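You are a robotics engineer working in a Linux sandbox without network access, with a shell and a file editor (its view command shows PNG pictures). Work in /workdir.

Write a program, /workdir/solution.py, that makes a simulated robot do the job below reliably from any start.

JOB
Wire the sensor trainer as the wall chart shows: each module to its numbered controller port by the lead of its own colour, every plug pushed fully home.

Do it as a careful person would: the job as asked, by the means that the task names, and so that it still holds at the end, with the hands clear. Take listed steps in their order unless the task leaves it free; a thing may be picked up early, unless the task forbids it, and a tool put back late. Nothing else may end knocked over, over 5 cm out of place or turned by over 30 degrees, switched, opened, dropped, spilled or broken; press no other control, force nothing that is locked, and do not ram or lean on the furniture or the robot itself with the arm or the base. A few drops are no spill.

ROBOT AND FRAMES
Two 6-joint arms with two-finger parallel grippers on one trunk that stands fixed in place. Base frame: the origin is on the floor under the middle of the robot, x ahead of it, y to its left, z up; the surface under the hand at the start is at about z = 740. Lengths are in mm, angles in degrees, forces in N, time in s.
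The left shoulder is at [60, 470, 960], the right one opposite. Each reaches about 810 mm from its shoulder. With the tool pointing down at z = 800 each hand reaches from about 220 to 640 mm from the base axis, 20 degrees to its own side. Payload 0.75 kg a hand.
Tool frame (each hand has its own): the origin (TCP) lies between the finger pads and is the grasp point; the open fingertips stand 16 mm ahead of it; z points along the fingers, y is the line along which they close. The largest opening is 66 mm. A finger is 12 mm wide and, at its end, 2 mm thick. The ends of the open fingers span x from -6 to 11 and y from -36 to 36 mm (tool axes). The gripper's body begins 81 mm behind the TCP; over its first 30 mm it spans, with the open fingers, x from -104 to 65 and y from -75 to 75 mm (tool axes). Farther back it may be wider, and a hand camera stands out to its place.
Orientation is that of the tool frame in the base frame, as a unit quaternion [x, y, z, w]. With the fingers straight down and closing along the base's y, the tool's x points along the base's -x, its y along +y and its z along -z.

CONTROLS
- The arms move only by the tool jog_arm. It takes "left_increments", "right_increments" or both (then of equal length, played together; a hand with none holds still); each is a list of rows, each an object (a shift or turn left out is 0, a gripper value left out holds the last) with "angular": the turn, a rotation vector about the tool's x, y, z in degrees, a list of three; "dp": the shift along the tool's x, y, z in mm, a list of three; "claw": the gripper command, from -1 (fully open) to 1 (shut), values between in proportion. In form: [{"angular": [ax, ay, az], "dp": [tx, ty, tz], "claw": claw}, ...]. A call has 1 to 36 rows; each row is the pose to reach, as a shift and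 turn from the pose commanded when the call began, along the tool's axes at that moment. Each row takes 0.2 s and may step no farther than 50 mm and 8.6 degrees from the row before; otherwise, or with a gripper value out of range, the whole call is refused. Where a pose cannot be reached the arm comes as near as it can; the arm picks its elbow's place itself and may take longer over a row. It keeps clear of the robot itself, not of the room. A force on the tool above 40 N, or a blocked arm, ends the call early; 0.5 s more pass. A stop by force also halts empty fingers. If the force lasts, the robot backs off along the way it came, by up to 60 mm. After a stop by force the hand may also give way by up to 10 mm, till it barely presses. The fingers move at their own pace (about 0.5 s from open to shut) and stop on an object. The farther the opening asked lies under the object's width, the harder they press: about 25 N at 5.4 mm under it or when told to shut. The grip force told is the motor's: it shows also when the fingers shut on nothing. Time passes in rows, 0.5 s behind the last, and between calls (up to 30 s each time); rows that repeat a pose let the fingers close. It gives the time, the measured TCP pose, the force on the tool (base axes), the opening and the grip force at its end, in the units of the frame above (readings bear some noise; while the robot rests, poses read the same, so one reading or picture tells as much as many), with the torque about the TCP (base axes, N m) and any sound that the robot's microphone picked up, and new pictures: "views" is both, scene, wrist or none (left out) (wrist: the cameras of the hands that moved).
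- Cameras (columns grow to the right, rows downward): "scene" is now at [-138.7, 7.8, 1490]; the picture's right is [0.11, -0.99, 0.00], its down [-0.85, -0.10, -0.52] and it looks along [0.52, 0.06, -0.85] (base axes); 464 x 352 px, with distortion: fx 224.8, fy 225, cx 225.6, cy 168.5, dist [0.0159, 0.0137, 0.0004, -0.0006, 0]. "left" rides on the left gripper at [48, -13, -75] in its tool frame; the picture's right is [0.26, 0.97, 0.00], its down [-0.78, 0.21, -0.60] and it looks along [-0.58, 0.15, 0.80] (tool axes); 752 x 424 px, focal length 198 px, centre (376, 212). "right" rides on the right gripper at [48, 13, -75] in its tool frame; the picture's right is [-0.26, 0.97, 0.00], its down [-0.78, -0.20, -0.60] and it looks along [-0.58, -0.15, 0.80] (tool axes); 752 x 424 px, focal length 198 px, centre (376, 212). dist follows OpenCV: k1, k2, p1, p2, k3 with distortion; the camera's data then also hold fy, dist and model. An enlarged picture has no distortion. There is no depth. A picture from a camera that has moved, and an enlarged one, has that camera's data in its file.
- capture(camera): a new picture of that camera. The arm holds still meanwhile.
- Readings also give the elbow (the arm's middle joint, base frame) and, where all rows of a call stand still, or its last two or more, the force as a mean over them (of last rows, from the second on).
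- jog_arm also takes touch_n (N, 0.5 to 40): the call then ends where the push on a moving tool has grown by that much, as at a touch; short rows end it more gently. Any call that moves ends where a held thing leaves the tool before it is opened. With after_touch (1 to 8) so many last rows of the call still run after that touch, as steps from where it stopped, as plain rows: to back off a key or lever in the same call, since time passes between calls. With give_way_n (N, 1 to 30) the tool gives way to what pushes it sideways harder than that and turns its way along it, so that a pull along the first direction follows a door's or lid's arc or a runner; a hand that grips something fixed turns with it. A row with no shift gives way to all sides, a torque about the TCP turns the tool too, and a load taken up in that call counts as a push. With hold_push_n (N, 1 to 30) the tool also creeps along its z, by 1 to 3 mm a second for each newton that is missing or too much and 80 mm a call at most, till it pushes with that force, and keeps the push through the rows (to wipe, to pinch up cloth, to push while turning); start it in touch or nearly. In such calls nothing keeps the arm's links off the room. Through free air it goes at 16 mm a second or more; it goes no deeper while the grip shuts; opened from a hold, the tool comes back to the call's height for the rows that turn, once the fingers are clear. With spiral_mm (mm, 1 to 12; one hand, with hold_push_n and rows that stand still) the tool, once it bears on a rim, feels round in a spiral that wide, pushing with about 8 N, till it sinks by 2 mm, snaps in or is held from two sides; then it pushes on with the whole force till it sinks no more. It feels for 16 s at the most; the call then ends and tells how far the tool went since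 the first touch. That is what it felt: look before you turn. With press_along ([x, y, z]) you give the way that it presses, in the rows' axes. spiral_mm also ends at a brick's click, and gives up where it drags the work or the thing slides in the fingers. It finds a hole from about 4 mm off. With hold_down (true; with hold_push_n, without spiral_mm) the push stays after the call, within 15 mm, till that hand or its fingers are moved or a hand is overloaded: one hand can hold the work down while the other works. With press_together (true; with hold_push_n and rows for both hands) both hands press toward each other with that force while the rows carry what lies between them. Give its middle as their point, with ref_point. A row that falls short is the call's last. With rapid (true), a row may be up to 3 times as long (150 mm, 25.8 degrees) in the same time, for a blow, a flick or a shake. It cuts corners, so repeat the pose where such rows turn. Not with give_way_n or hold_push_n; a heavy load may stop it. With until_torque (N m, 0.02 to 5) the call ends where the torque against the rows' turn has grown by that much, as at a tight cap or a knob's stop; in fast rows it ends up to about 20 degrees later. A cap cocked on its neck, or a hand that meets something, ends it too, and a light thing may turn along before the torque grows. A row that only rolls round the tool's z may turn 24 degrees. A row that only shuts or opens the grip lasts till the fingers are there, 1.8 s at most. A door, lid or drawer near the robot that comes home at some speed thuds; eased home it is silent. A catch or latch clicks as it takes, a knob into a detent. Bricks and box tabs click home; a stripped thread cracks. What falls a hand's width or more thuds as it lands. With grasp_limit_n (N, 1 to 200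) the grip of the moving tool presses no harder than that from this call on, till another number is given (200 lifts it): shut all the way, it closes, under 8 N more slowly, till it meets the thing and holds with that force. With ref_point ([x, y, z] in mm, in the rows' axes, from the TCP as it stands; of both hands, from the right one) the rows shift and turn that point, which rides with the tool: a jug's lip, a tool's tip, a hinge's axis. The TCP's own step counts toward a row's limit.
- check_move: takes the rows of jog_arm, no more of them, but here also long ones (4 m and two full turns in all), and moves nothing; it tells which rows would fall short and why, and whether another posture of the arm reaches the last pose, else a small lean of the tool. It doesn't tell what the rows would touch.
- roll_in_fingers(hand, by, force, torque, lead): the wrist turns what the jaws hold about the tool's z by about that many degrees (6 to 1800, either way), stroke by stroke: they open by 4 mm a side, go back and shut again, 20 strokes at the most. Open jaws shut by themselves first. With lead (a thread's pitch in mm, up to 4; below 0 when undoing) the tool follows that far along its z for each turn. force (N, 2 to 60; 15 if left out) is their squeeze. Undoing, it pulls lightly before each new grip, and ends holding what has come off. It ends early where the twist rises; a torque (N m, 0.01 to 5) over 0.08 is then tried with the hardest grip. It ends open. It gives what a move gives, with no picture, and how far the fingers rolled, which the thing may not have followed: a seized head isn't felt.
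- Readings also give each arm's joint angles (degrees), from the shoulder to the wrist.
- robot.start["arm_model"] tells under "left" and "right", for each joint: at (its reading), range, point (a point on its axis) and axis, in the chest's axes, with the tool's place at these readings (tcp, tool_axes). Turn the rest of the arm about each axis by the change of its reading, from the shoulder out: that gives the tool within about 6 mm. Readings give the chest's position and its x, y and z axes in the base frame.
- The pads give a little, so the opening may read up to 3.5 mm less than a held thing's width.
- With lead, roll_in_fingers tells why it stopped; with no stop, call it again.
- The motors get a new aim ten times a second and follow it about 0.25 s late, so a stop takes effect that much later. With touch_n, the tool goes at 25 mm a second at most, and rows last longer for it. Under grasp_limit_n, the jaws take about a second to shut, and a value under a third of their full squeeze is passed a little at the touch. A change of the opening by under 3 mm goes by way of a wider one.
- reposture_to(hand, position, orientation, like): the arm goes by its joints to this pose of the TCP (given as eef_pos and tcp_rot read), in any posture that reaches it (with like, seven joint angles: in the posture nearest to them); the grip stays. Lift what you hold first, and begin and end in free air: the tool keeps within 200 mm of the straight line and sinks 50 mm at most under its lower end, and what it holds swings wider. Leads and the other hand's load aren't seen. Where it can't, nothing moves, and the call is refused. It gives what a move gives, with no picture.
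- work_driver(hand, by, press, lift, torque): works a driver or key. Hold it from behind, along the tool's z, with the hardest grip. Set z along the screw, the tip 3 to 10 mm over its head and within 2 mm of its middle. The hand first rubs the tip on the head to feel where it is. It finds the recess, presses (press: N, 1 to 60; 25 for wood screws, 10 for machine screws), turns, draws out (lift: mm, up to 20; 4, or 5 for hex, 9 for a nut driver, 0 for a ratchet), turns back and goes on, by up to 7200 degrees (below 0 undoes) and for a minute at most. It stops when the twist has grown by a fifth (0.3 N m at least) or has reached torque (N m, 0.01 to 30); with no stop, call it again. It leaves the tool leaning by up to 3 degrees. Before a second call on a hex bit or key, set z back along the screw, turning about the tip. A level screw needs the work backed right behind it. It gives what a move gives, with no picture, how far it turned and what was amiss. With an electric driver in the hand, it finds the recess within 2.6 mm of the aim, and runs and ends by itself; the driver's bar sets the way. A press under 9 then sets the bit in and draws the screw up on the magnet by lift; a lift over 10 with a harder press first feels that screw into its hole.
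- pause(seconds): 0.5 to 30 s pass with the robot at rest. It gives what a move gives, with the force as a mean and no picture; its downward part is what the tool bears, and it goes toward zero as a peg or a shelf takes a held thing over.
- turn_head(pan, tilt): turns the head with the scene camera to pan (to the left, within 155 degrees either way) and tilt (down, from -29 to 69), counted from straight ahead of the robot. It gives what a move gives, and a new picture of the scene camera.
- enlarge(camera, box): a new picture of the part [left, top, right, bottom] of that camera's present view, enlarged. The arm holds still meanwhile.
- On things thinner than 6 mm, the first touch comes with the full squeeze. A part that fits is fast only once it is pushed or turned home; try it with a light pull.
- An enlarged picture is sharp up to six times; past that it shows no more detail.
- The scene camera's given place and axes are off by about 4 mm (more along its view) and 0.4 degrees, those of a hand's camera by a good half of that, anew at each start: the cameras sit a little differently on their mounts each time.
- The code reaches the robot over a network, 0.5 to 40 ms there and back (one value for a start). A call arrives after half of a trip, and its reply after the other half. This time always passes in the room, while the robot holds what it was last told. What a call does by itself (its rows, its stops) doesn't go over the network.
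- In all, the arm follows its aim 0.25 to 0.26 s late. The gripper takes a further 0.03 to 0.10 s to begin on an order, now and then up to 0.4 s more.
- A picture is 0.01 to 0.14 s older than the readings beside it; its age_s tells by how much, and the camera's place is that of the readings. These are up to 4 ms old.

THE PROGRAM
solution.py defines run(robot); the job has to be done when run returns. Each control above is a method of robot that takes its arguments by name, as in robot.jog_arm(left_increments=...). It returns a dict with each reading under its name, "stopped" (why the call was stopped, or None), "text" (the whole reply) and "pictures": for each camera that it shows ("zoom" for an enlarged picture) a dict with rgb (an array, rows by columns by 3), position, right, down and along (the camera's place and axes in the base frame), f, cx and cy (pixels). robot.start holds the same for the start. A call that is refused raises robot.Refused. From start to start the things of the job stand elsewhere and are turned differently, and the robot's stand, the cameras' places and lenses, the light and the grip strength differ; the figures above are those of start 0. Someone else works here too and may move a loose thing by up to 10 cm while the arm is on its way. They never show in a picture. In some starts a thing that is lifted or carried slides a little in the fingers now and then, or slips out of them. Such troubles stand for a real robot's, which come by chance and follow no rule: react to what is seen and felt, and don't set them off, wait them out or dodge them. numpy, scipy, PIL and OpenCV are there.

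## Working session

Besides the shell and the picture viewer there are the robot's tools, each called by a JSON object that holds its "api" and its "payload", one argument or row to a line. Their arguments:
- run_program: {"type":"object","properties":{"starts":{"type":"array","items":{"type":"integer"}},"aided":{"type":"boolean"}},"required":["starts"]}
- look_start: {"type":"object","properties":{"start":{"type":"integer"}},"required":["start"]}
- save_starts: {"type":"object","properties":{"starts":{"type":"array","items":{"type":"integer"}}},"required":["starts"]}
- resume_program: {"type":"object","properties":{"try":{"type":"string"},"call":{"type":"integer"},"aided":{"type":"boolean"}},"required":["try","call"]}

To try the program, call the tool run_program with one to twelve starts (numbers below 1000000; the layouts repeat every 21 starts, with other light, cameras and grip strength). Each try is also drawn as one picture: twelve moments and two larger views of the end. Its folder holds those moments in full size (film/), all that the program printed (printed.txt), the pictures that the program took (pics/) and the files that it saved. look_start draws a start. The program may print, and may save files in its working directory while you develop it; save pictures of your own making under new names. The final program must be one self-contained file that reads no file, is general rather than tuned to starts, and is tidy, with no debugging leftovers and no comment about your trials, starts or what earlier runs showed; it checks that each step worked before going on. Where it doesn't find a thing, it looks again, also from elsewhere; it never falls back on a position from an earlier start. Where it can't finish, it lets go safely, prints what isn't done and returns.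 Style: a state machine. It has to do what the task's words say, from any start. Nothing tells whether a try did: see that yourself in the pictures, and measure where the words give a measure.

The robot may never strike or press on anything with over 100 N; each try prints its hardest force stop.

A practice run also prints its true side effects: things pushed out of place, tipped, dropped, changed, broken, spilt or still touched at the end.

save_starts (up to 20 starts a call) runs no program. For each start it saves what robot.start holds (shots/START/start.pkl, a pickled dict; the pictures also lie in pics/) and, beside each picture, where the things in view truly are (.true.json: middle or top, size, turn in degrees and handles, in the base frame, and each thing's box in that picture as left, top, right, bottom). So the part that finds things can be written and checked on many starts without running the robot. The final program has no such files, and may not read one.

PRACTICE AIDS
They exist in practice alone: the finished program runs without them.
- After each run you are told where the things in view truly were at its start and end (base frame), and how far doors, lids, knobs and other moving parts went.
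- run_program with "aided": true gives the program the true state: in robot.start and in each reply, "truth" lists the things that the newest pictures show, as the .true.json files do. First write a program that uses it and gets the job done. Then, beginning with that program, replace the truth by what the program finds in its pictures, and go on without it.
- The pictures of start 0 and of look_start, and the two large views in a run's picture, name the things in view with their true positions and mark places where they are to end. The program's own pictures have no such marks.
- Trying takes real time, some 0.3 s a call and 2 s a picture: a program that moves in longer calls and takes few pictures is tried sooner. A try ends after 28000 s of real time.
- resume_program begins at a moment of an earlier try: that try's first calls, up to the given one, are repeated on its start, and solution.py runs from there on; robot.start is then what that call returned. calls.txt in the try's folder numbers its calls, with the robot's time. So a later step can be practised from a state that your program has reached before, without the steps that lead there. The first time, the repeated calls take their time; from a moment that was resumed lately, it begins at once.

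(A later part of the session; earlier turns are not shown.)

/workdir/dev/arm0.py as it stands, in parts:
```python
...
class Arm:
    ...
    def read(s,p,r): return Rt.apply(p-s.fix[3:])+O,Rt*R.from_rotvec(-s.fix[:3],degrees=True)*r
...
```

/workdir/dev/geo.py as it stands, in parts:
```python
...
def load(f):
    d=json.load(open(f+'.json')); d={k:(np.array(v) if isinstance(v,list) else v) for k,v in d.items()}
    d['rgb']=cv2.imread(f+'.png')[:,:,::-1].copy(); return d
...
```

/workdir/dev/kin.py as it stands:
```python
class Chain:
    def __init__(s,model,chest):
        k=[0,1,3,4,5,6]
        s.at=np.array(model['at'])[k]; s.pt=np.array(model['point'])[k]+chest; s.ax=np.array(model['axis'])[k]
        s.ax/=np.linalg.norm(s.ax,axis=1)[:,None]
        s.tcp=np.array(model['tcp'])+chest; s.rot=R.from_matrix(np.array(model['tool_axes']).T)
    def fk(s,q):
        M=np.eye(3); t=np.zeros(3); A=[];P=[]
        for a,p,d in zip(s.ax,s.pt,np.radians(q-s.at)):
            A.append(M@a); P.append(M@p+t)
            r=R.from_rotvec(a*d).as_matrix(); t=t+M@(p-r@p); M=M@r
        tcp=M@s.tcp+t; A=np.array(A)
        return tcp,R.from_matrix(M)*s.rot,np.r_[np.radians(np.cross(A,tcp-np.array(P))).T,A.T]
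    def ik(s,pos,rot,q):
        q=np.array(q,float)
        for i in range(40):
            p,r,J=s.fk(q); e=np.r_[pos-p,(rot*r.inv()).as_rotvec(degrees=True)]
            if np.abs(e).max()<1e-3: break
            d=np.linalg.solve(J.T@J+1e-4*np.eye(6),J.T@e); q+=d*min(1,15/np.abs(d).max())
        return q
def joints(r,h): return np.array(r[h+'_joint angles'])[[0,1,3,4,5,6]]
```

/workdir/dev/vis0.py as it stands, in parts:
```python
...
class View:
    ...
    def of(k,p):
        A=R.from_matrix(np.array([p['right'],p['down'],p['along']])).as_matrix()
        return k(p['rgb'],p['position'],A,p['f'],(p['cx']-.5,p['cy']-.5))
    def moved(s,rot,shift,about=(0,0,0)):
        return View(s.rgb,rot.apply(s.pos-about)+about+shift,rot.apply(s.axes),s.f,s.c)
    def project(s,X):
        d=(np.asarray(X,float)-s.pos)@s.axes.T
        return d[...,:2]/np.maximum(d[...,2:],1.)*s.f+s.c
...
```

View /workdir/tmp/m.png

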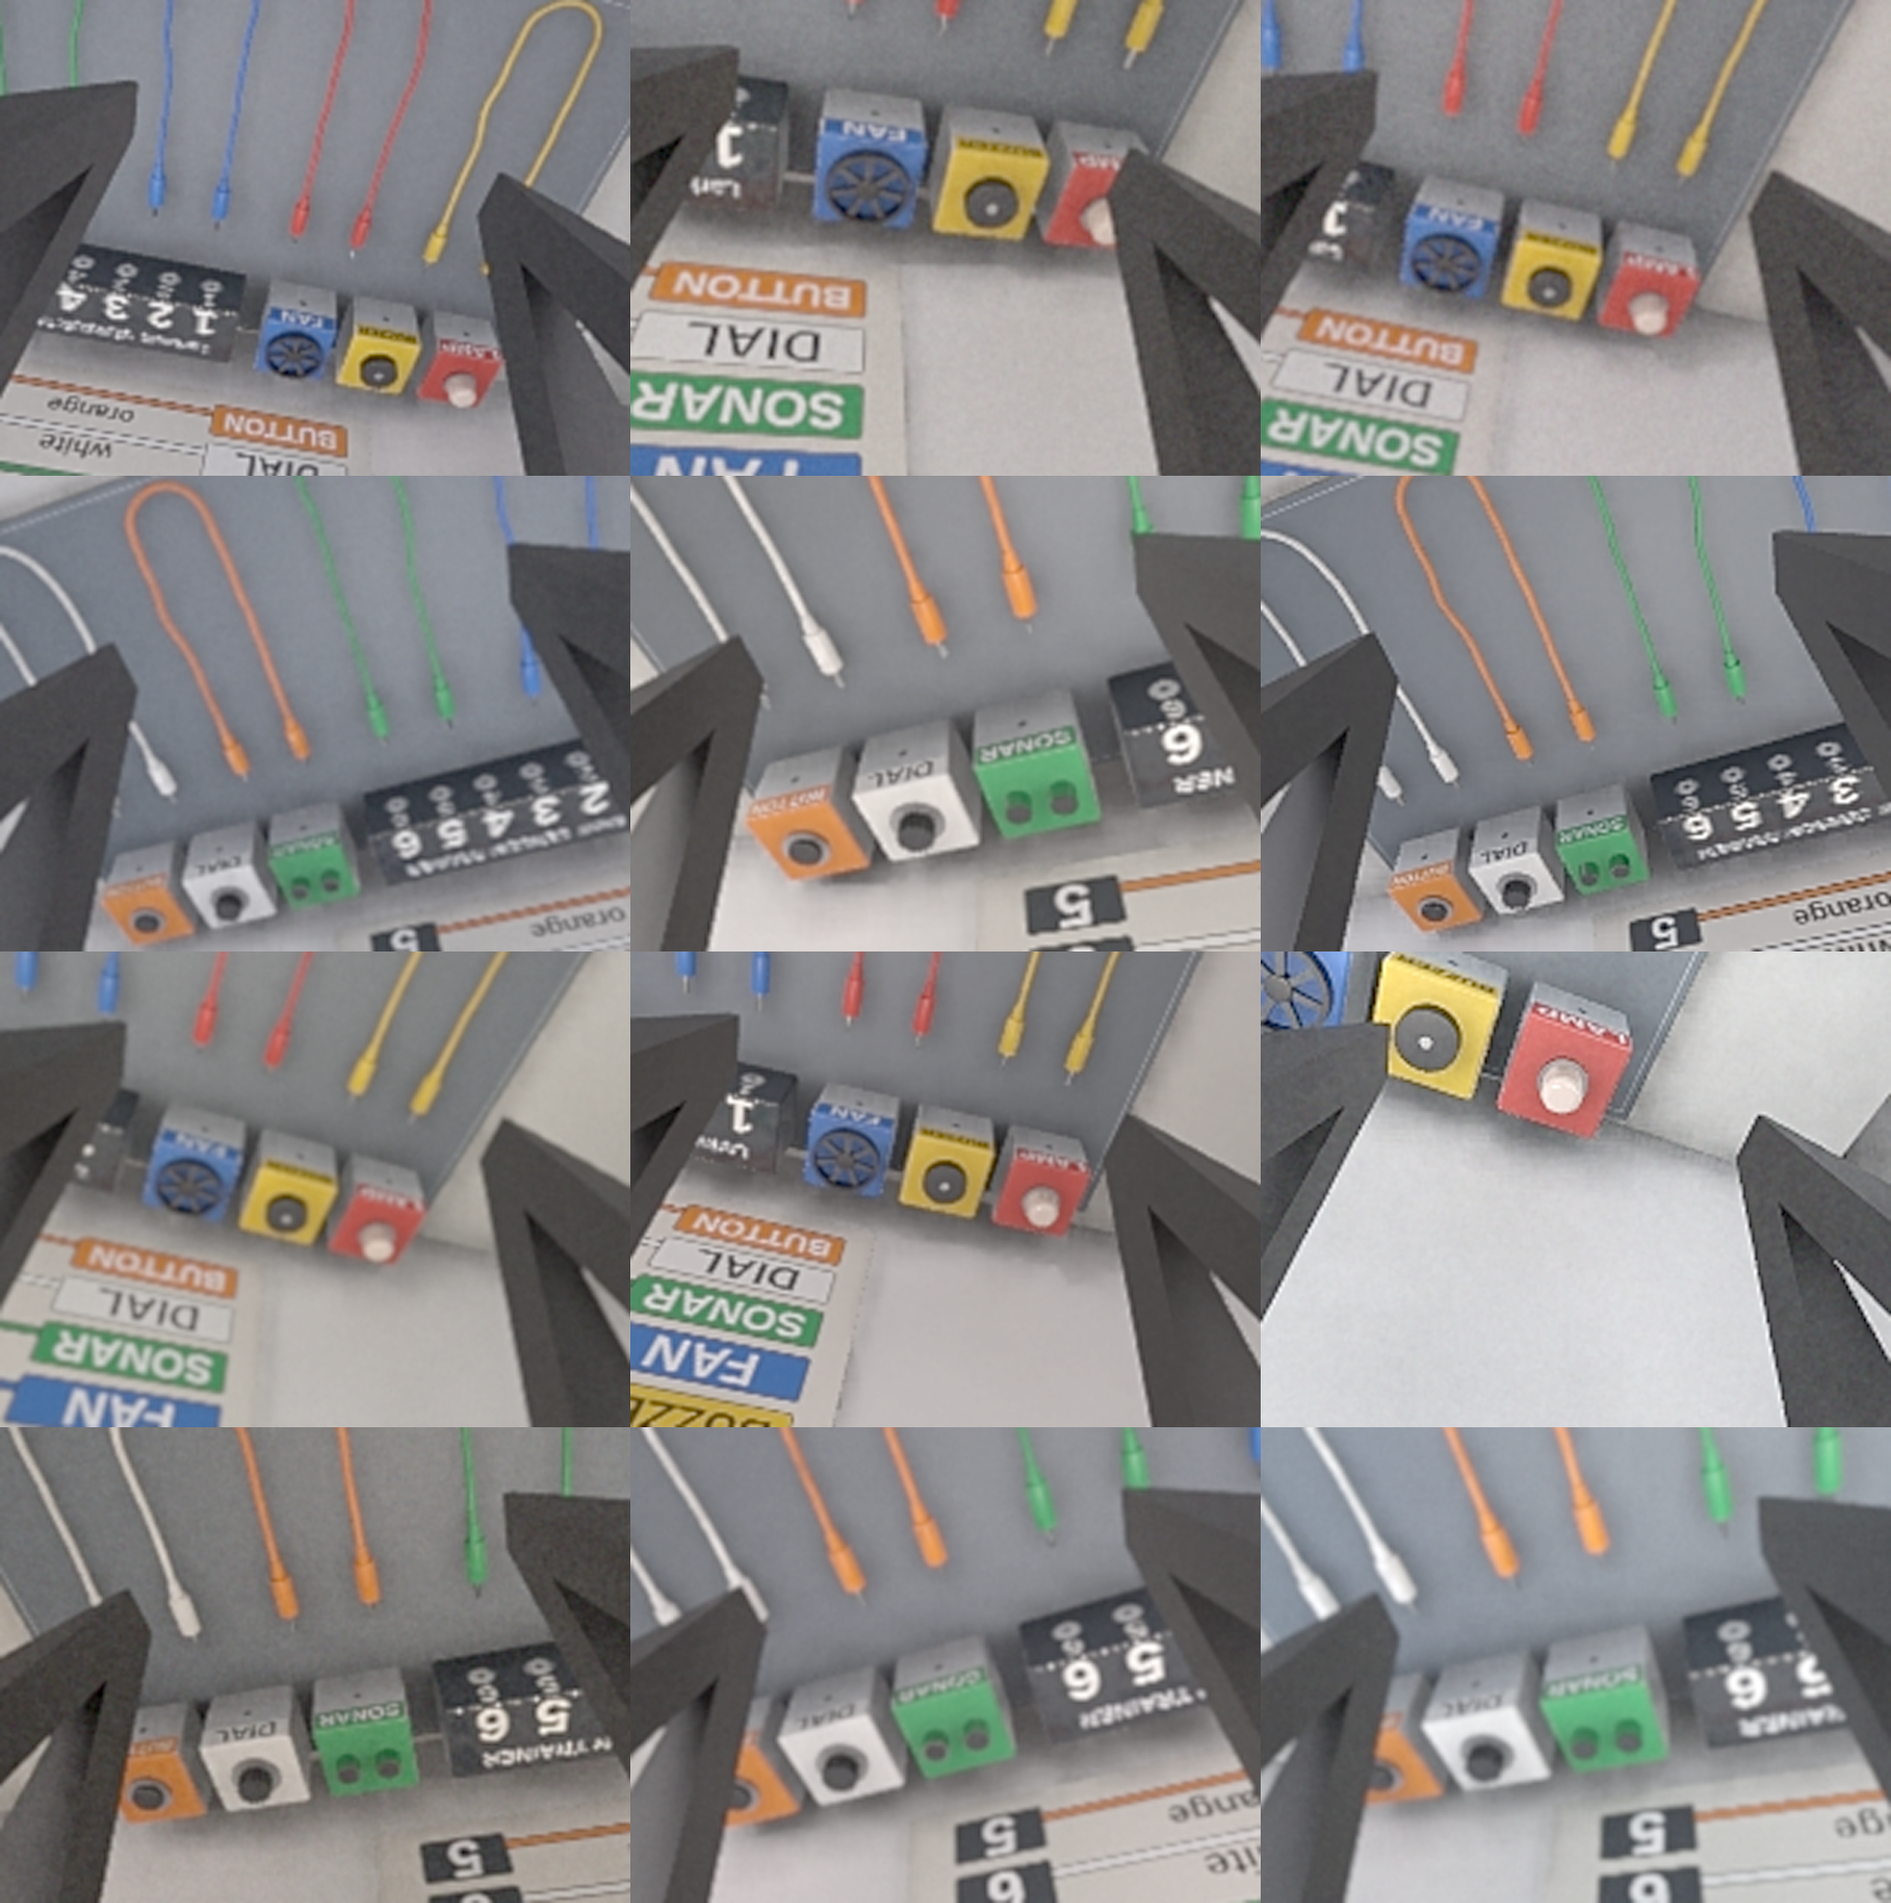

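```bash
mkdir -p /workdir/sol; cd /workdir; cat > dev/fing.py <<'EOF'
import pickle,sys
exec(open('/workdir/dev/vis0.py').read())
from scipy.optimize import least_squares
np.set_printoptions(precision=2,suppress=True,linewidth=150)
def pick(img,u):
    u=u.astype(np.float32); return cv2.remap(img,u[...,0],u[...,1],cv2.INTER_LINEAR,borderMode=cv2.BORDER_REPLICATE)
def lines(m,gap):
    ax,ay,sx,sy,by,bx,tx,ty=m; out=[]
    for s in(1,-1):
        f=lambda x,y,z:np.array([x,s*(gap/2+y),z])
        out+=[(f(ax+sx*2,ay+sy*2,14),f(ax+sx*22,ay+sy*22,-6),f(1,1,0)-f(0,0,0)),
              (f(4,by,16),f(-4,by,16),f(0,-1,0)-f(0,0,0)),
              (f(bx-tx*3,ty,13),f(bx-tx*28,ty,-12),f(-1,-1,0)-f(0,0,0))]
    return out
def pts(m,gap):
    P,D,O=[],[],[]
    for (a,b,o),n in zip(lines(m,gap),(14,6,14)*2):
        for t in np.linspace(0,1,n): P.append(a+(b-a)*t); D.append(b-a); O.append(o)
    return np.array(P),np.array(D),np.array(O)
def normals(v,P,D,O):
    U=v.project(P); d=v.project(P+.01*D)-U; N=d[:,::-1]*[1,-1]; N/=np.linalg.norm(N,axis=1)[:,None]
    return U,N*np.sign(((v.project(P+.1*O)-U)*N).sum(1))[:,None]
V=[]
for n in range(20):
    s=pickle.load(open(f'/workdir/shots/{n}/start.pkl','rb'))
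    for h in('left','right'):
        r=R.from_quat(s[h+'_tcp_rot']); p=np.array(s[h+'_eef_pos'])
        V.append((View.of(s['pictures'][h]).moved(r.inv(),-p,p),66.))
m=np.array([6,2,.2,.5,0,-6,.2,0.])
X=np.zeros((len(V),6))
at=lambda v,x:v.moved(R.from_rotvec(x[3:],degrees=True),x[:3],v.pos)
for k,(v,g) in enumerate(V):
    img=np.log(cv2.GaussianBlur(v.rgb.max(2).astype(np.float32),(0,0),1)+10)
    U,N=normals(v,*pts(m,g)); best=max(((np.minimum(pick(img,(U+2*N+d)[None])-pick(img,(U-2*N+d)[None]),.5).sum(),tuple(d)) for d in np.mgrid[-16:17,-16:17].reshape(2,-1).T))
    X[k,:3]=-(np.array(best[1])@v.axes[:2])*100/v.f
for reach in(7,5,3,2,2):
    E=[]
    for k,(v,g) in enumerate(V):
        img=cv2.GaussianBlur(v.rgb.max(2).astype(np.float32),(0,0),.6)
        U,N=normals(at(v,X[k]),*pts(m,g)); d=np.linspace(-reach,reach,reach*4+1)
        G=np.gradient(pick(img,U[:,None]+N[:,None]*d[None,:,None]),axis=1); i=G.argmax(1).clip(1,len(d)-2); r=np.arange(len(i)); a,b,c=G[r,i-1],G[r,i],G[r,i+1]
        E.append((U+N*(d[i]+.25*(a-c)/np.minimum(a-2*b+c,-1e-6))[:,None],N,(b>2)&(b>=a)&(b>=c)))
    def res(z):
        P=pts(z[:8],66)[0]; out=[]
        for k,(v,g) in enumerate(V):
            x=z[8+6*k:14+6*k]; e,N,ok=E[k]
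            out+=[((at(v,x).project(P)-e)*N).sum(1)*ok/.2,x/[6,6,6,.25,.25,.25]]
        return np.concatenate(out)
    S=np.zeros((len(V)*74,8+6*len(V)),bool); S[:,:8]=1
    for k in range(len(V)): S[k*74:k*74+74,8+6*k:14+6*k]=1
    o=least_squares(res,np.r_[m,X.ravel()],jac_sparsity=S,loss='soft_l1',max_nfev=40); m=o.x[:8]; X=o.x[8:].reshape(-1,6)
    print(reach,m,np.median(np.abs(o.fun))*.2,X.mean(0),X.std(0))
print(X[:12]); print(np.abs(X).max(0))
ims=[]
for k in range(6):
    v=at(V[k][0],X[k]); im=cv2.resize(v.rgb[130:290,270:482,::-1],None,fx=3,fy=3,interpolation=cv2.INTER_CUBIC)
    for u in v.project(pts(m,66)[0]): cv2.circle(im,tuple(np.round((u-[270,130]+.5)*3-.5).astype(int)),1,(0,255,255),-1)
    ims.append(im)
cv2.imwrite('/workdir/tmp/m.png',np.vstack([np.hstack(ims[:3]),np.hstack(ims[3:])]))
EOF
time python3 dev/fing.py
```

```text
7 [ 6.2   0.79  0.22  0.39 -0.12 -4.41  0.19  0.19] 0.15465942471903069 [-2.2   0.3  -1.63  0.15  0.07 -0.19] [1.86 2.4  2.56 0.85 0.51 0.61]
5 [ 7.11 -2.4   0.25  0.27 -0.13 -3.47  0.17 -0.31] 0.13143620620920446 [-2.17  0.56 -1.78  0.25  0.07 -0.07] [1.65 2.65 2.89 1.33 0.38 0.5 ]
3 [ 7.06 -2.59  0.26  0.27 -0.12 -3.27  0.17 -0.44] 0.11147350487271193 [-2.07  0.48 -1.81  0.2   0.05 -0.07] [1.63 2.91 2.9  1.49 0.37 0.36]
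2 [ 7.02 -2.29  0.26  0.25 -0.13 -3.25  0.16 -0.44] 0.09426056416904405 [-1.96  0.32 -1.76  0.11  0.   -0.11] [1.63 3.01 2.9  1.49 0.34 0.37]
2 [ 7.14 -2.42  0.26  0.25 -0.14 -3.14  0.17 -0.46] 0.09481591302849435 [-1.94  0.33 -1.75  0.12  0.03 -0.11] [1.61 2.99 2.9  1.49 0.35 0.36]
[[ 0.    1.41 -6.81  1.61  0.25  0.01]
 [ 0.3  -4.34 -6.85 -0.58  0.64 -1.04]
 [-4.42  3.19 -1.01  1.   -0.67 -0.12]
 [-2.54 -1.96  2.54 -1.32 -0.61  0.05]
 [-2.44  2.55  1.31  1.87  0.12  0.13]
 [-3.7  -3.11  2.83 -1.46 -0.11 -0.53]
 [-0.07  4.13 -2.94  1.46 -0.1  -0.02]
 [-2.05 -2.92 -2.28 -1.45  0.14  0.11]
 [-1.08  5.74 -1.02  1.59  0.07  0.11]
 [-3.18 -1.46 -1.45 -1.84 -0.02 -0.08]
 [-1.77  2.3  -5.75  1.48  0.11  0.3 ]
 [-1.11 -2.35 -0.12 -1.5   0.05 -0.45]]
[5.39 5.74 7.16 2.24 0.83 1.24]
real	0m9.059s
user	0m8.943s
sys	0m0.175s
```

View /workdir/tmp/m.png

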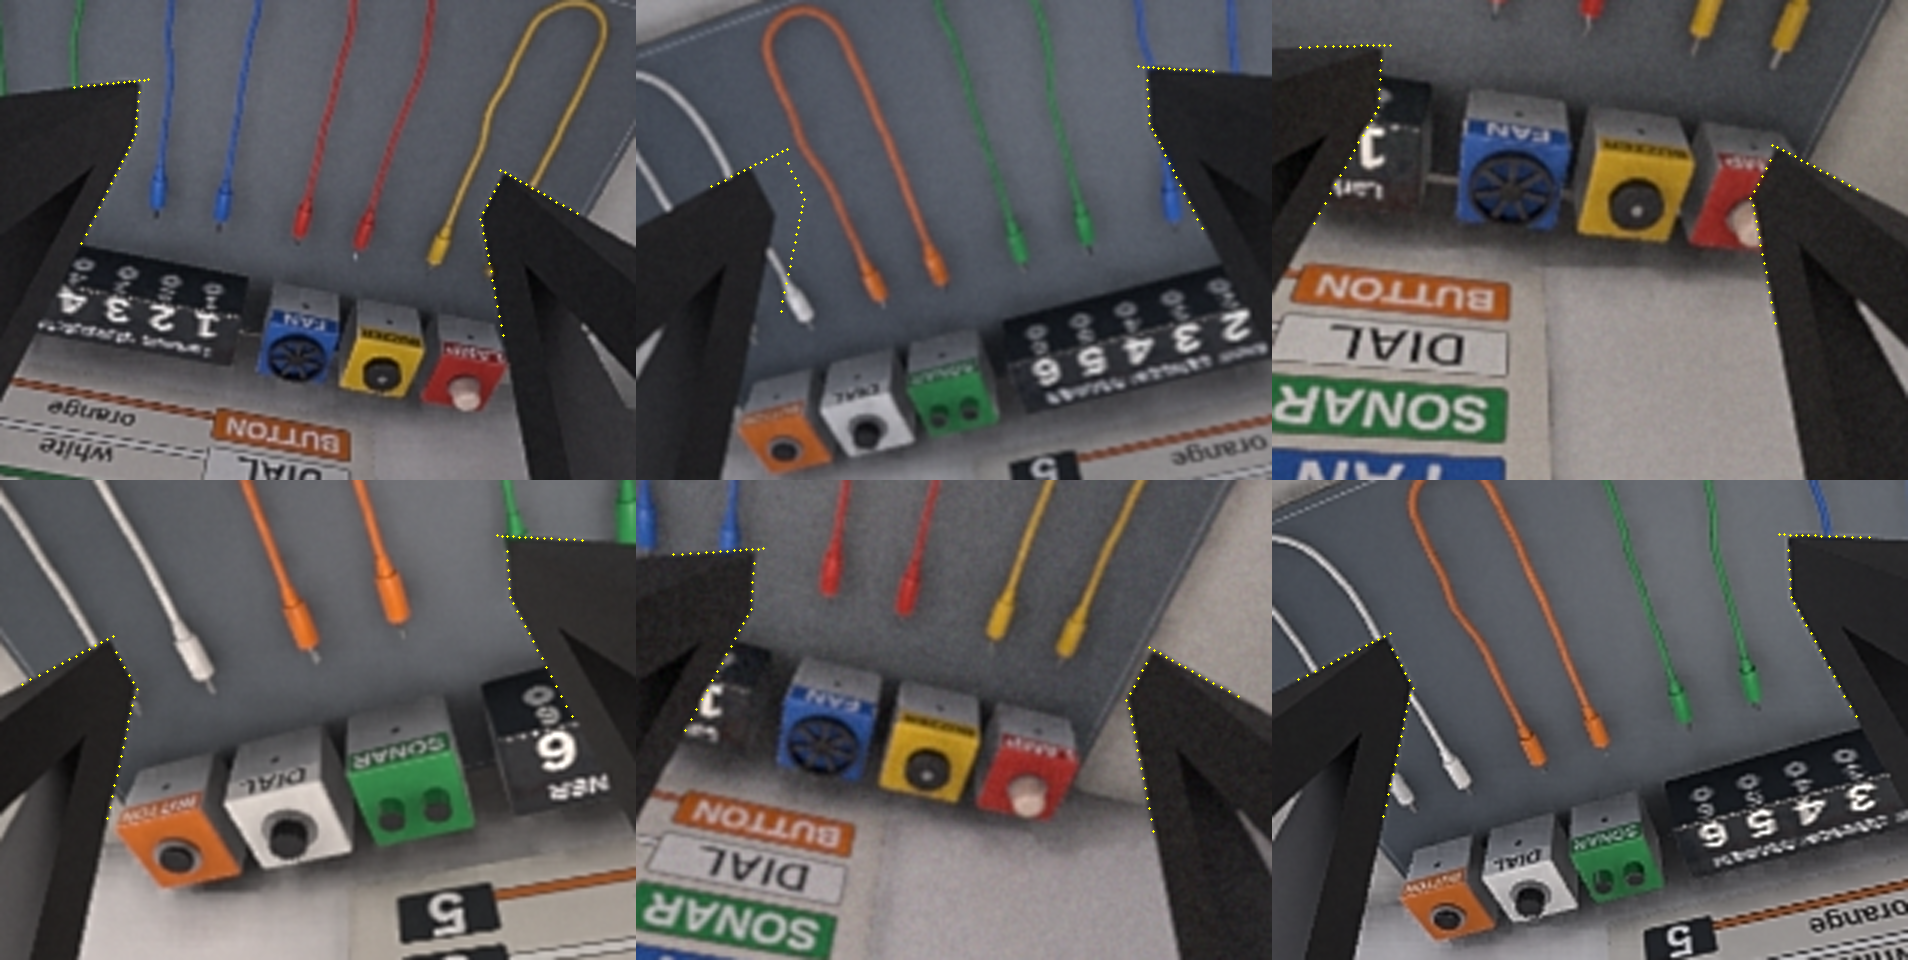

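```bash
cd /workdir; python3 - <<'EOF'
s=open('dev/fing.py').read()
s=s.replace("""    ax,ay,sx,sy,by,bx,tx,ty=m; out=[]
    for s in(1,-1):
""","""    out=[]
    for s,mm in zip((1,-1),m.reshape(2,-1)):
        ax,sx,by,ty,bx,tx=mm; ay=2; sy=.45; s=s*np.sign(gap); 
""").replace("s*(gap/2+y)","s*(abs(gap)/2+y)").replace("(f(4,by,16),f(-4,by,16)","(f(4,by+ty,16),f(-3,by-ty,16)").replace("f(bx-tx*3,ty,13),f(bx-tx*28,ty,-12)","f(bx-tx*3,0,13),f(bx-tx*28,0,-12)")
s=s.replace("p,p),66.))","p,p),66. if h=='left' else -66.))").replace("moved(r.inv(),-p,p),66.))","moved(r.inv(),-p,p),66. if h=='left' else -66.))")
s=s.replace("m=np.array([6,2,.2,.5,0,-6,.2,0.])","m=np.array([6,.2,0,0,-5,.2]*2,float)")
s=s.replace("""    U,N=normals(v,*pts(m,g)); best=max(((np.minimum(pick(img,(U+2*N+d)[None])-pick(img,(U-2*N+d)[None]),.5).sum(),tuple(d)) for d in np.mgrid[-16:17,-16:17].reshape(2,-1).T))
    X[k,:3]=-(np.array(best[1])@v.axes[:2])*100/v.f
""","""    P=pts(m,g); U,N=normals(v,*P); S=np.mgrid[-9:9.1:.75,-9:9.1:.75,-12:13:2].reshape(3,-1).T@v.axes
    U=v.project(P[0][None]-S[:,None]); X[k,:3]=S[np.minimum(pick(img,U+2*N)-pick(img,U-2*N),.5).sum(1).argmax()]
""")
a=s.index("    def res(z):"); b=s.index("print(X[:12])")
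s=s[:a]+"""    def one(m,x,k):
        v,g=V[k]; e,N,ok=E[k]
        return np.r_[((at(v,x).project(pts(m,g)[0])-e)*N).sum(1)*ok/.2,x/[3,3,3,.25,.25,.25]]
    for it in range(4):
        J=np.zeros((len(V)*74,12+6*len(V))); r=np.zeros(len(J))
        for k in range(len(V)):
            r0=one(m,X[k],k); w=np.r_[1/np.sqrt(1+r0[:68]**2),np.ones(6)]; sl=slice(74*k,74*k+74); r[sl]=r0*w
            for i in range(12): J[sl,i]=(one(m+np.eye(12)[i]*1e-3,X[k],k)-r0)*1e3*w
            for i in range(6): J[sl,12+6*k+i]=(one(m,X[k]+np.eye(6)[i]*1e-3,k)-r0)*1e3*w
        d=np.linalg.solve(J.T@J,-J.T@r); m=m+d[:12]; X+=d[12:].reshape(-1,6)
    print(reach,m,np.median(np.abs(r))*.2,X.mean(0),X.std(0))
print(X[0::2].mean(0),X[1::2].mean(0))
"""+s[b:]
s=s.replace("v.project(pts(m,66)[0])","v.project(pts(m,V[k][1])[0])")
open('dev/fing.py','w').write(s)
EOF
time python3 dev/fing.py
```

```text
7 [ 8.71  0.2  -0.53 -0.01 -1.64  0.21  8.82  0.2  -0.64  0.06 -2.52  0.08] 0.10435875900021506 [-0.05  0.36  1.18 -0.02  0.01 -0.07] [2.02 1.32 2.84 0.18 0.13 0.18]
5 [ 8.75  0.2  -0.11 -0.11 -1.15  0.21  8.69  0.2  -0.82 -0.08 -3.18  0.09] 0.09764827512155604 [ 0.    0.39  0.99 -0.01  0.   -0.05] [2.03 1.36 2.83 0.18 0.15 0.17]
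3 [ 8.84  0.2  -0.02 -0.13 -0.92  0.21  8.7   0.2  -0.98 -0.1  -3.66  0.08] 0.09019171954407612 [ 0.01  0.4   1.13 -0.01  0.01 -0.05] [2.04 1.43 2.82 0.19 0.13 0.16]
2 [ 8.78  0.2   0.04 -0.11 -0.91  0.21  8.62  0.2  -0.95 -0.11 -3.66  0.08] 0.08480528577906854 [-0.01  0.4   1.01 -0.02  0.   -0.04] [2.05 1.45 2.82 0.18 0.12 0.16]
2 [ 8.8   0.2   0.08 -0.13 -0.83  0.21  8.63  0.2  -0.98 -0.12 -3.74  0.08] 0.08363496844038992 [ 0.    0.42  1.04 -0.01  0.01 -0.03] [2.05 1.45 2.82 0.19 0.13 0.16]
[ 0.92  1.16 -0.16 -0.01  0.06 -0.04] [-0.92 -0.32  2.23 -0.01 -0.05 -0.03]
[[ 2.95 -0.68 -4.7   0.1  -0.08 -0.01]
 [ 0.06 -1.09  4.38 -0.07  0.05 -0.08]
 [-2.92  1.58 -0.09 -0.17 -0.16 -0.26]
 [-0.85 -0.38  3.76  0.01 -0.17  0.04]
 [-0.19  0.1   2.96  0.18  0.15 -0.14]
 [-1.59 -0.85  4.26  0.15 -0.05 -0.3 ]
 [ 2.14  2.4  -1.15  0.11 -0.02 -0.02]
 [ 0.35 -0.65 -0.52  0.12  0.03  0.29]
 [ 1.    3.43  0.61  0.06  0.15 -0.24]
 [-1.03  1.02  0.13 -0.15  0.01  0.11]
 [ 0.65 -0.2  -3.92 -0.15  0.01  0.05]
 [ 1.53 -0.12  1.9   0.14 -0.18 -0.39]]
[4.25 4.41 6.89 0.54 0.35 0.39]
real	0m7.881s
user	0m9.879s
sys	0m0.343s
```

View /workdir/tmp/m.png

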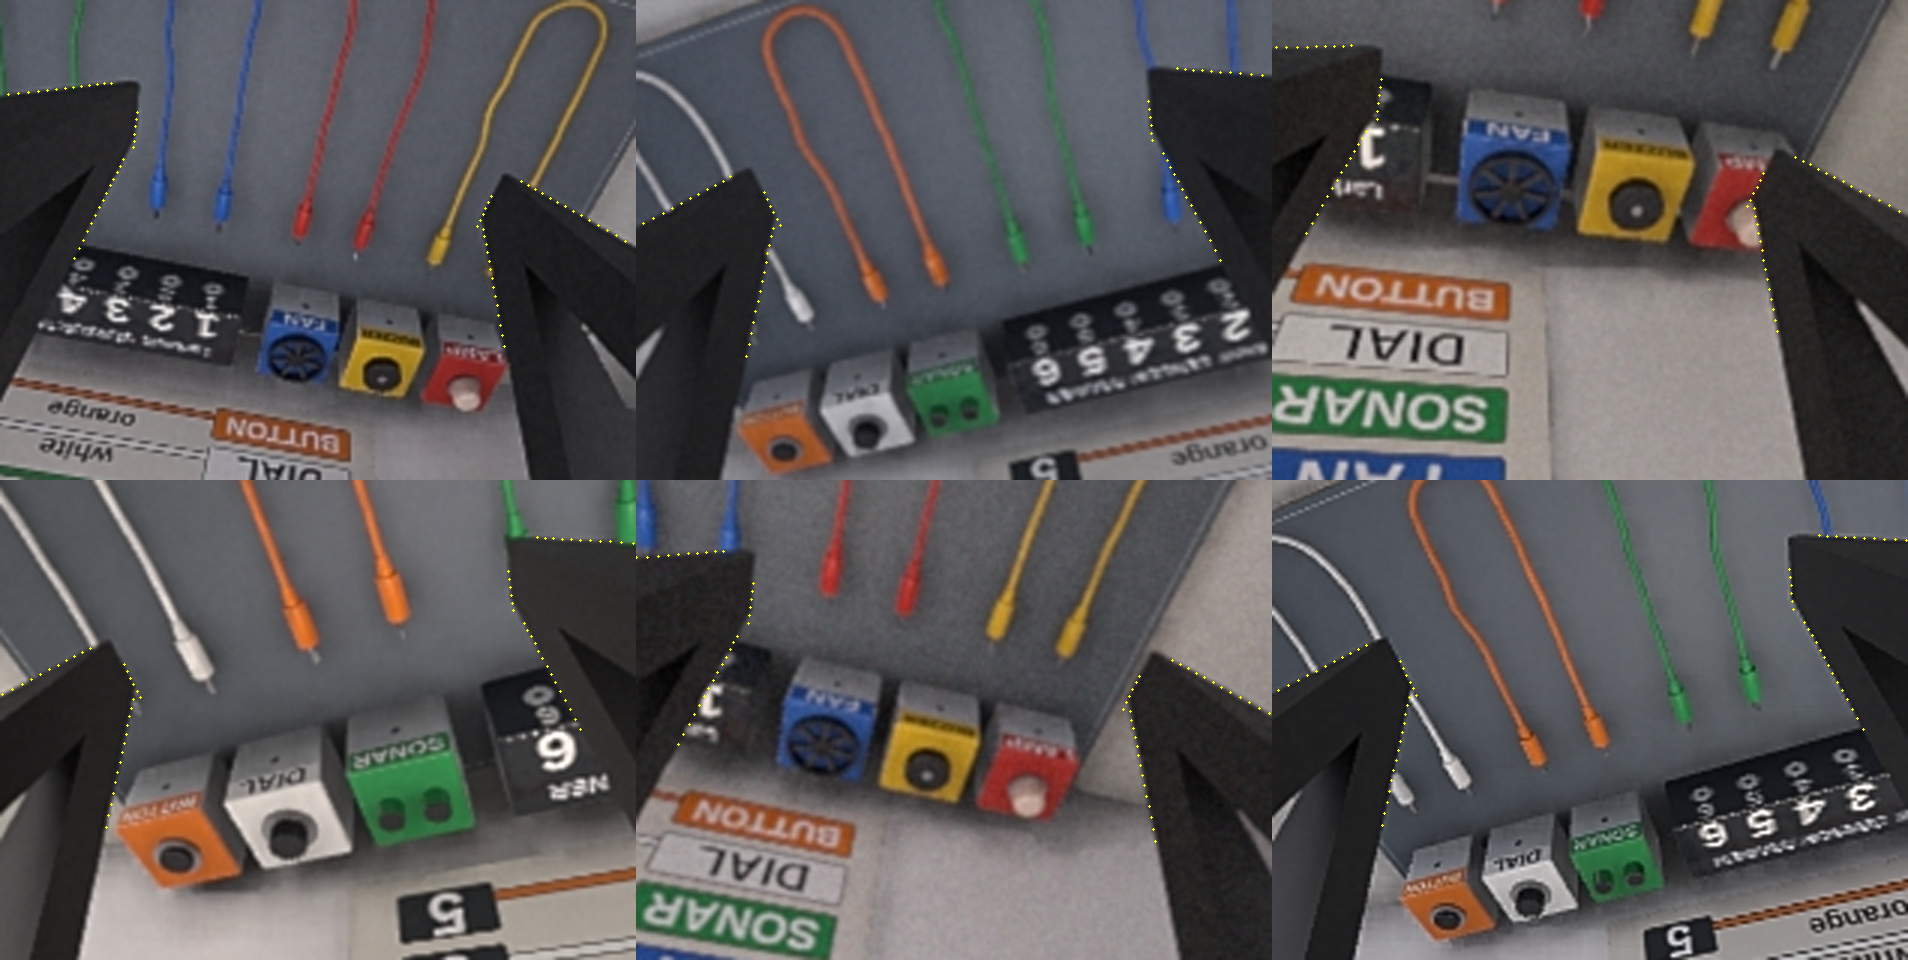

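```bash
cd /workdir; cat >> dev/fing.py <<'EOF'
for a,b,o in lines(m,66): print(np.round(a,1),np.round(b,1))
EOF
python3 dev/fing.py | tail -6
cat > dev/reach2.py <<'EOF'
exec(open('/workdir/dev/base.py').read()); exec(open('/workdir/dev/kin.py').read())
s=pickle.load(open('/workdir/shots/3/start.pkl','rb'))
CH={h:Chain(s['arm_model'][h],np.array(s['chest position'])) for h in('left','right')}
def ori(tilt,yaw=0,roll=0): return R.from_euler('yxz',[180-tilt,roll,yaw],degrees=True)
def q(h,p,r):
    c=CH[h]; qq=c.ik(np.array(p,float),r,c.at); e=np.linalg.norm(c.fk(qq)[0]-p)
    return qq if e<.1 else None
pairs=[(321,245),(269,18),(203,320),(151,54),(85,170),(33,-18),(-33,90),(-85,-170),(-151,-54),(-203,-320),(-269,-90),(-321,-245)]
for px,cy in((476,-14),(483,12),(483,73),(481,124),(472,182),(418,193),(416,70)):
    print('layout',px,cy)
    for a,b in pairs:
        best=[]
        for h in CH:
            for tilt in(17,22,27,32):
                g=q(h,[px-3,cy+a,770],ori(tilt))
                if g is None: continue
                for roll in(0,10,-10,20,-20,30,-30):
                    r=ori(tilt,0,roll); k=q(h,np.array([px+70.6-13,cy+b,780])-r.apply([3,0,12]),r)
                    if k is None: continue
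                    c=sum((max(0,45-z[2])/8)**2+(max(0,20-abs(z[4]))/4)**2 for z in(g,k))+((tilt-20)/5)**2+(roll/10)**2
                    best.append((round(c,1),h,tilt,roll,g.round(),k.round()))
        best.sort(key=lambda t:t[0])
        if not best or best[0][0]>2.5: print('  ',a,b,best[0] if best else None)
EOF
time python3 dev/reach2.py
```

```text
[ 9.2 35.9 14. ] [13.2 44.9 -6. ]
[ 4. 33. 16.] [-3.  33.2 16. ]
[-1.5 33.  13. ] [ -6.7  33.  -12. ]
[  9.  -35.9  14. ] [ 12.9 -44.9  -6. ]
[  4.  -31.9  16. ] [ -3.  -32.1  16. ]
[ -4. -33.  13.] [ -6.1 -33.  -12. ]
layout 476 -14
   -33 90 (np.float64(11.9), 'right', 27, 30, array([ 53.,  52.,  68., -30.,  47.,  71.]), array([50., 67., 37., -6., 36., 61.]))
layout 483 12
   33 -18 (np.float64(3.6), 'left', 27, -10, array([ 52.,  53.,  66., -29.,  48.,  69.]), array([ 49.,  64.,  39., -17.,  53.,  59.]))
   -33 90 (np.float64(3.1), 'left', 27, 0, array([ 56.,  68.,  36., -25.,  63.,  65.]), array([ 44.,  50.,  67., -26.,  45.,  59.]))
layout 483 73
   -151 -54 (np.float64(4.3), 'right', 22, 20, array([ 49.,  49.,  72., -23.,  46.,  63.]), array([46., 63., 42., -4., 46., 52.]))
layout 481 124
   -85 -170 (np.float64(7.6), 'left', 27, -20, array([ 53.,  54.,  65., -29.,  48.,  70.]), array([ 50.,  67.,  35., -12.,  46.,  60.]))
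   -151 -54 (np.float64(4.3), 'left', 27, 0, array([ 57.,  69.,  33., -25.,  65.,  65.]), array([ 46.,  54.,  58., -25.,  51.,  59.]))
   -269 -90 (np.float64(5.9), 'right', 22, 20, array([ 43.,  41.,  89., -25.,  37.,  62.]), array([47., 67., 34., -5., 50., 53.]))
layout 472 182
   -269 -90 (np.float64(15.8), 'right', 27, 30, array([ 50.,  46.,  81., -33.,  40.,  73.]), array([51., 72., 27., -6., 41., 62.]))
layout 418 193
   321 245 (np.float64(4.0), 'left', 17, 0, array([ -8.,  19., 132.,  12.,  12., -19.]), array([  5.,  22., 119.,  -4.,  22.,   8.]))
   269 18 (np.float64(4.8), 'left', 17, 0, array([  2.,  19., 133.,  -2.,  12.,   4.]), array([ 36.,  33.,  98., -17.,  37.,  48.]))
   203 320 (np.float64(2.9), 'left', 17, 0, array([ 14.,  20., 131., -17.,  14.,  30.]), array([ -7.,  22., 118.,   5.,  23., -11.]))
   -269 -90 (np.float64(9.2), 'right', 22, 30, array([ 55.,  43.,  85., -27.,  42.,  73.]), array([54., 64., 43., -3., 37., 62.]))
layout 416 70
   321 245 (np.float64(2.8), 'left', 17, 0, array([ 15.,  20., 131., -19.,  14.,  32.]), array([ 24.,  26., 112., -15.,  28.,  36.]))
real	0m10.293s
user	0m10.446s
sys	0m0.036s
```

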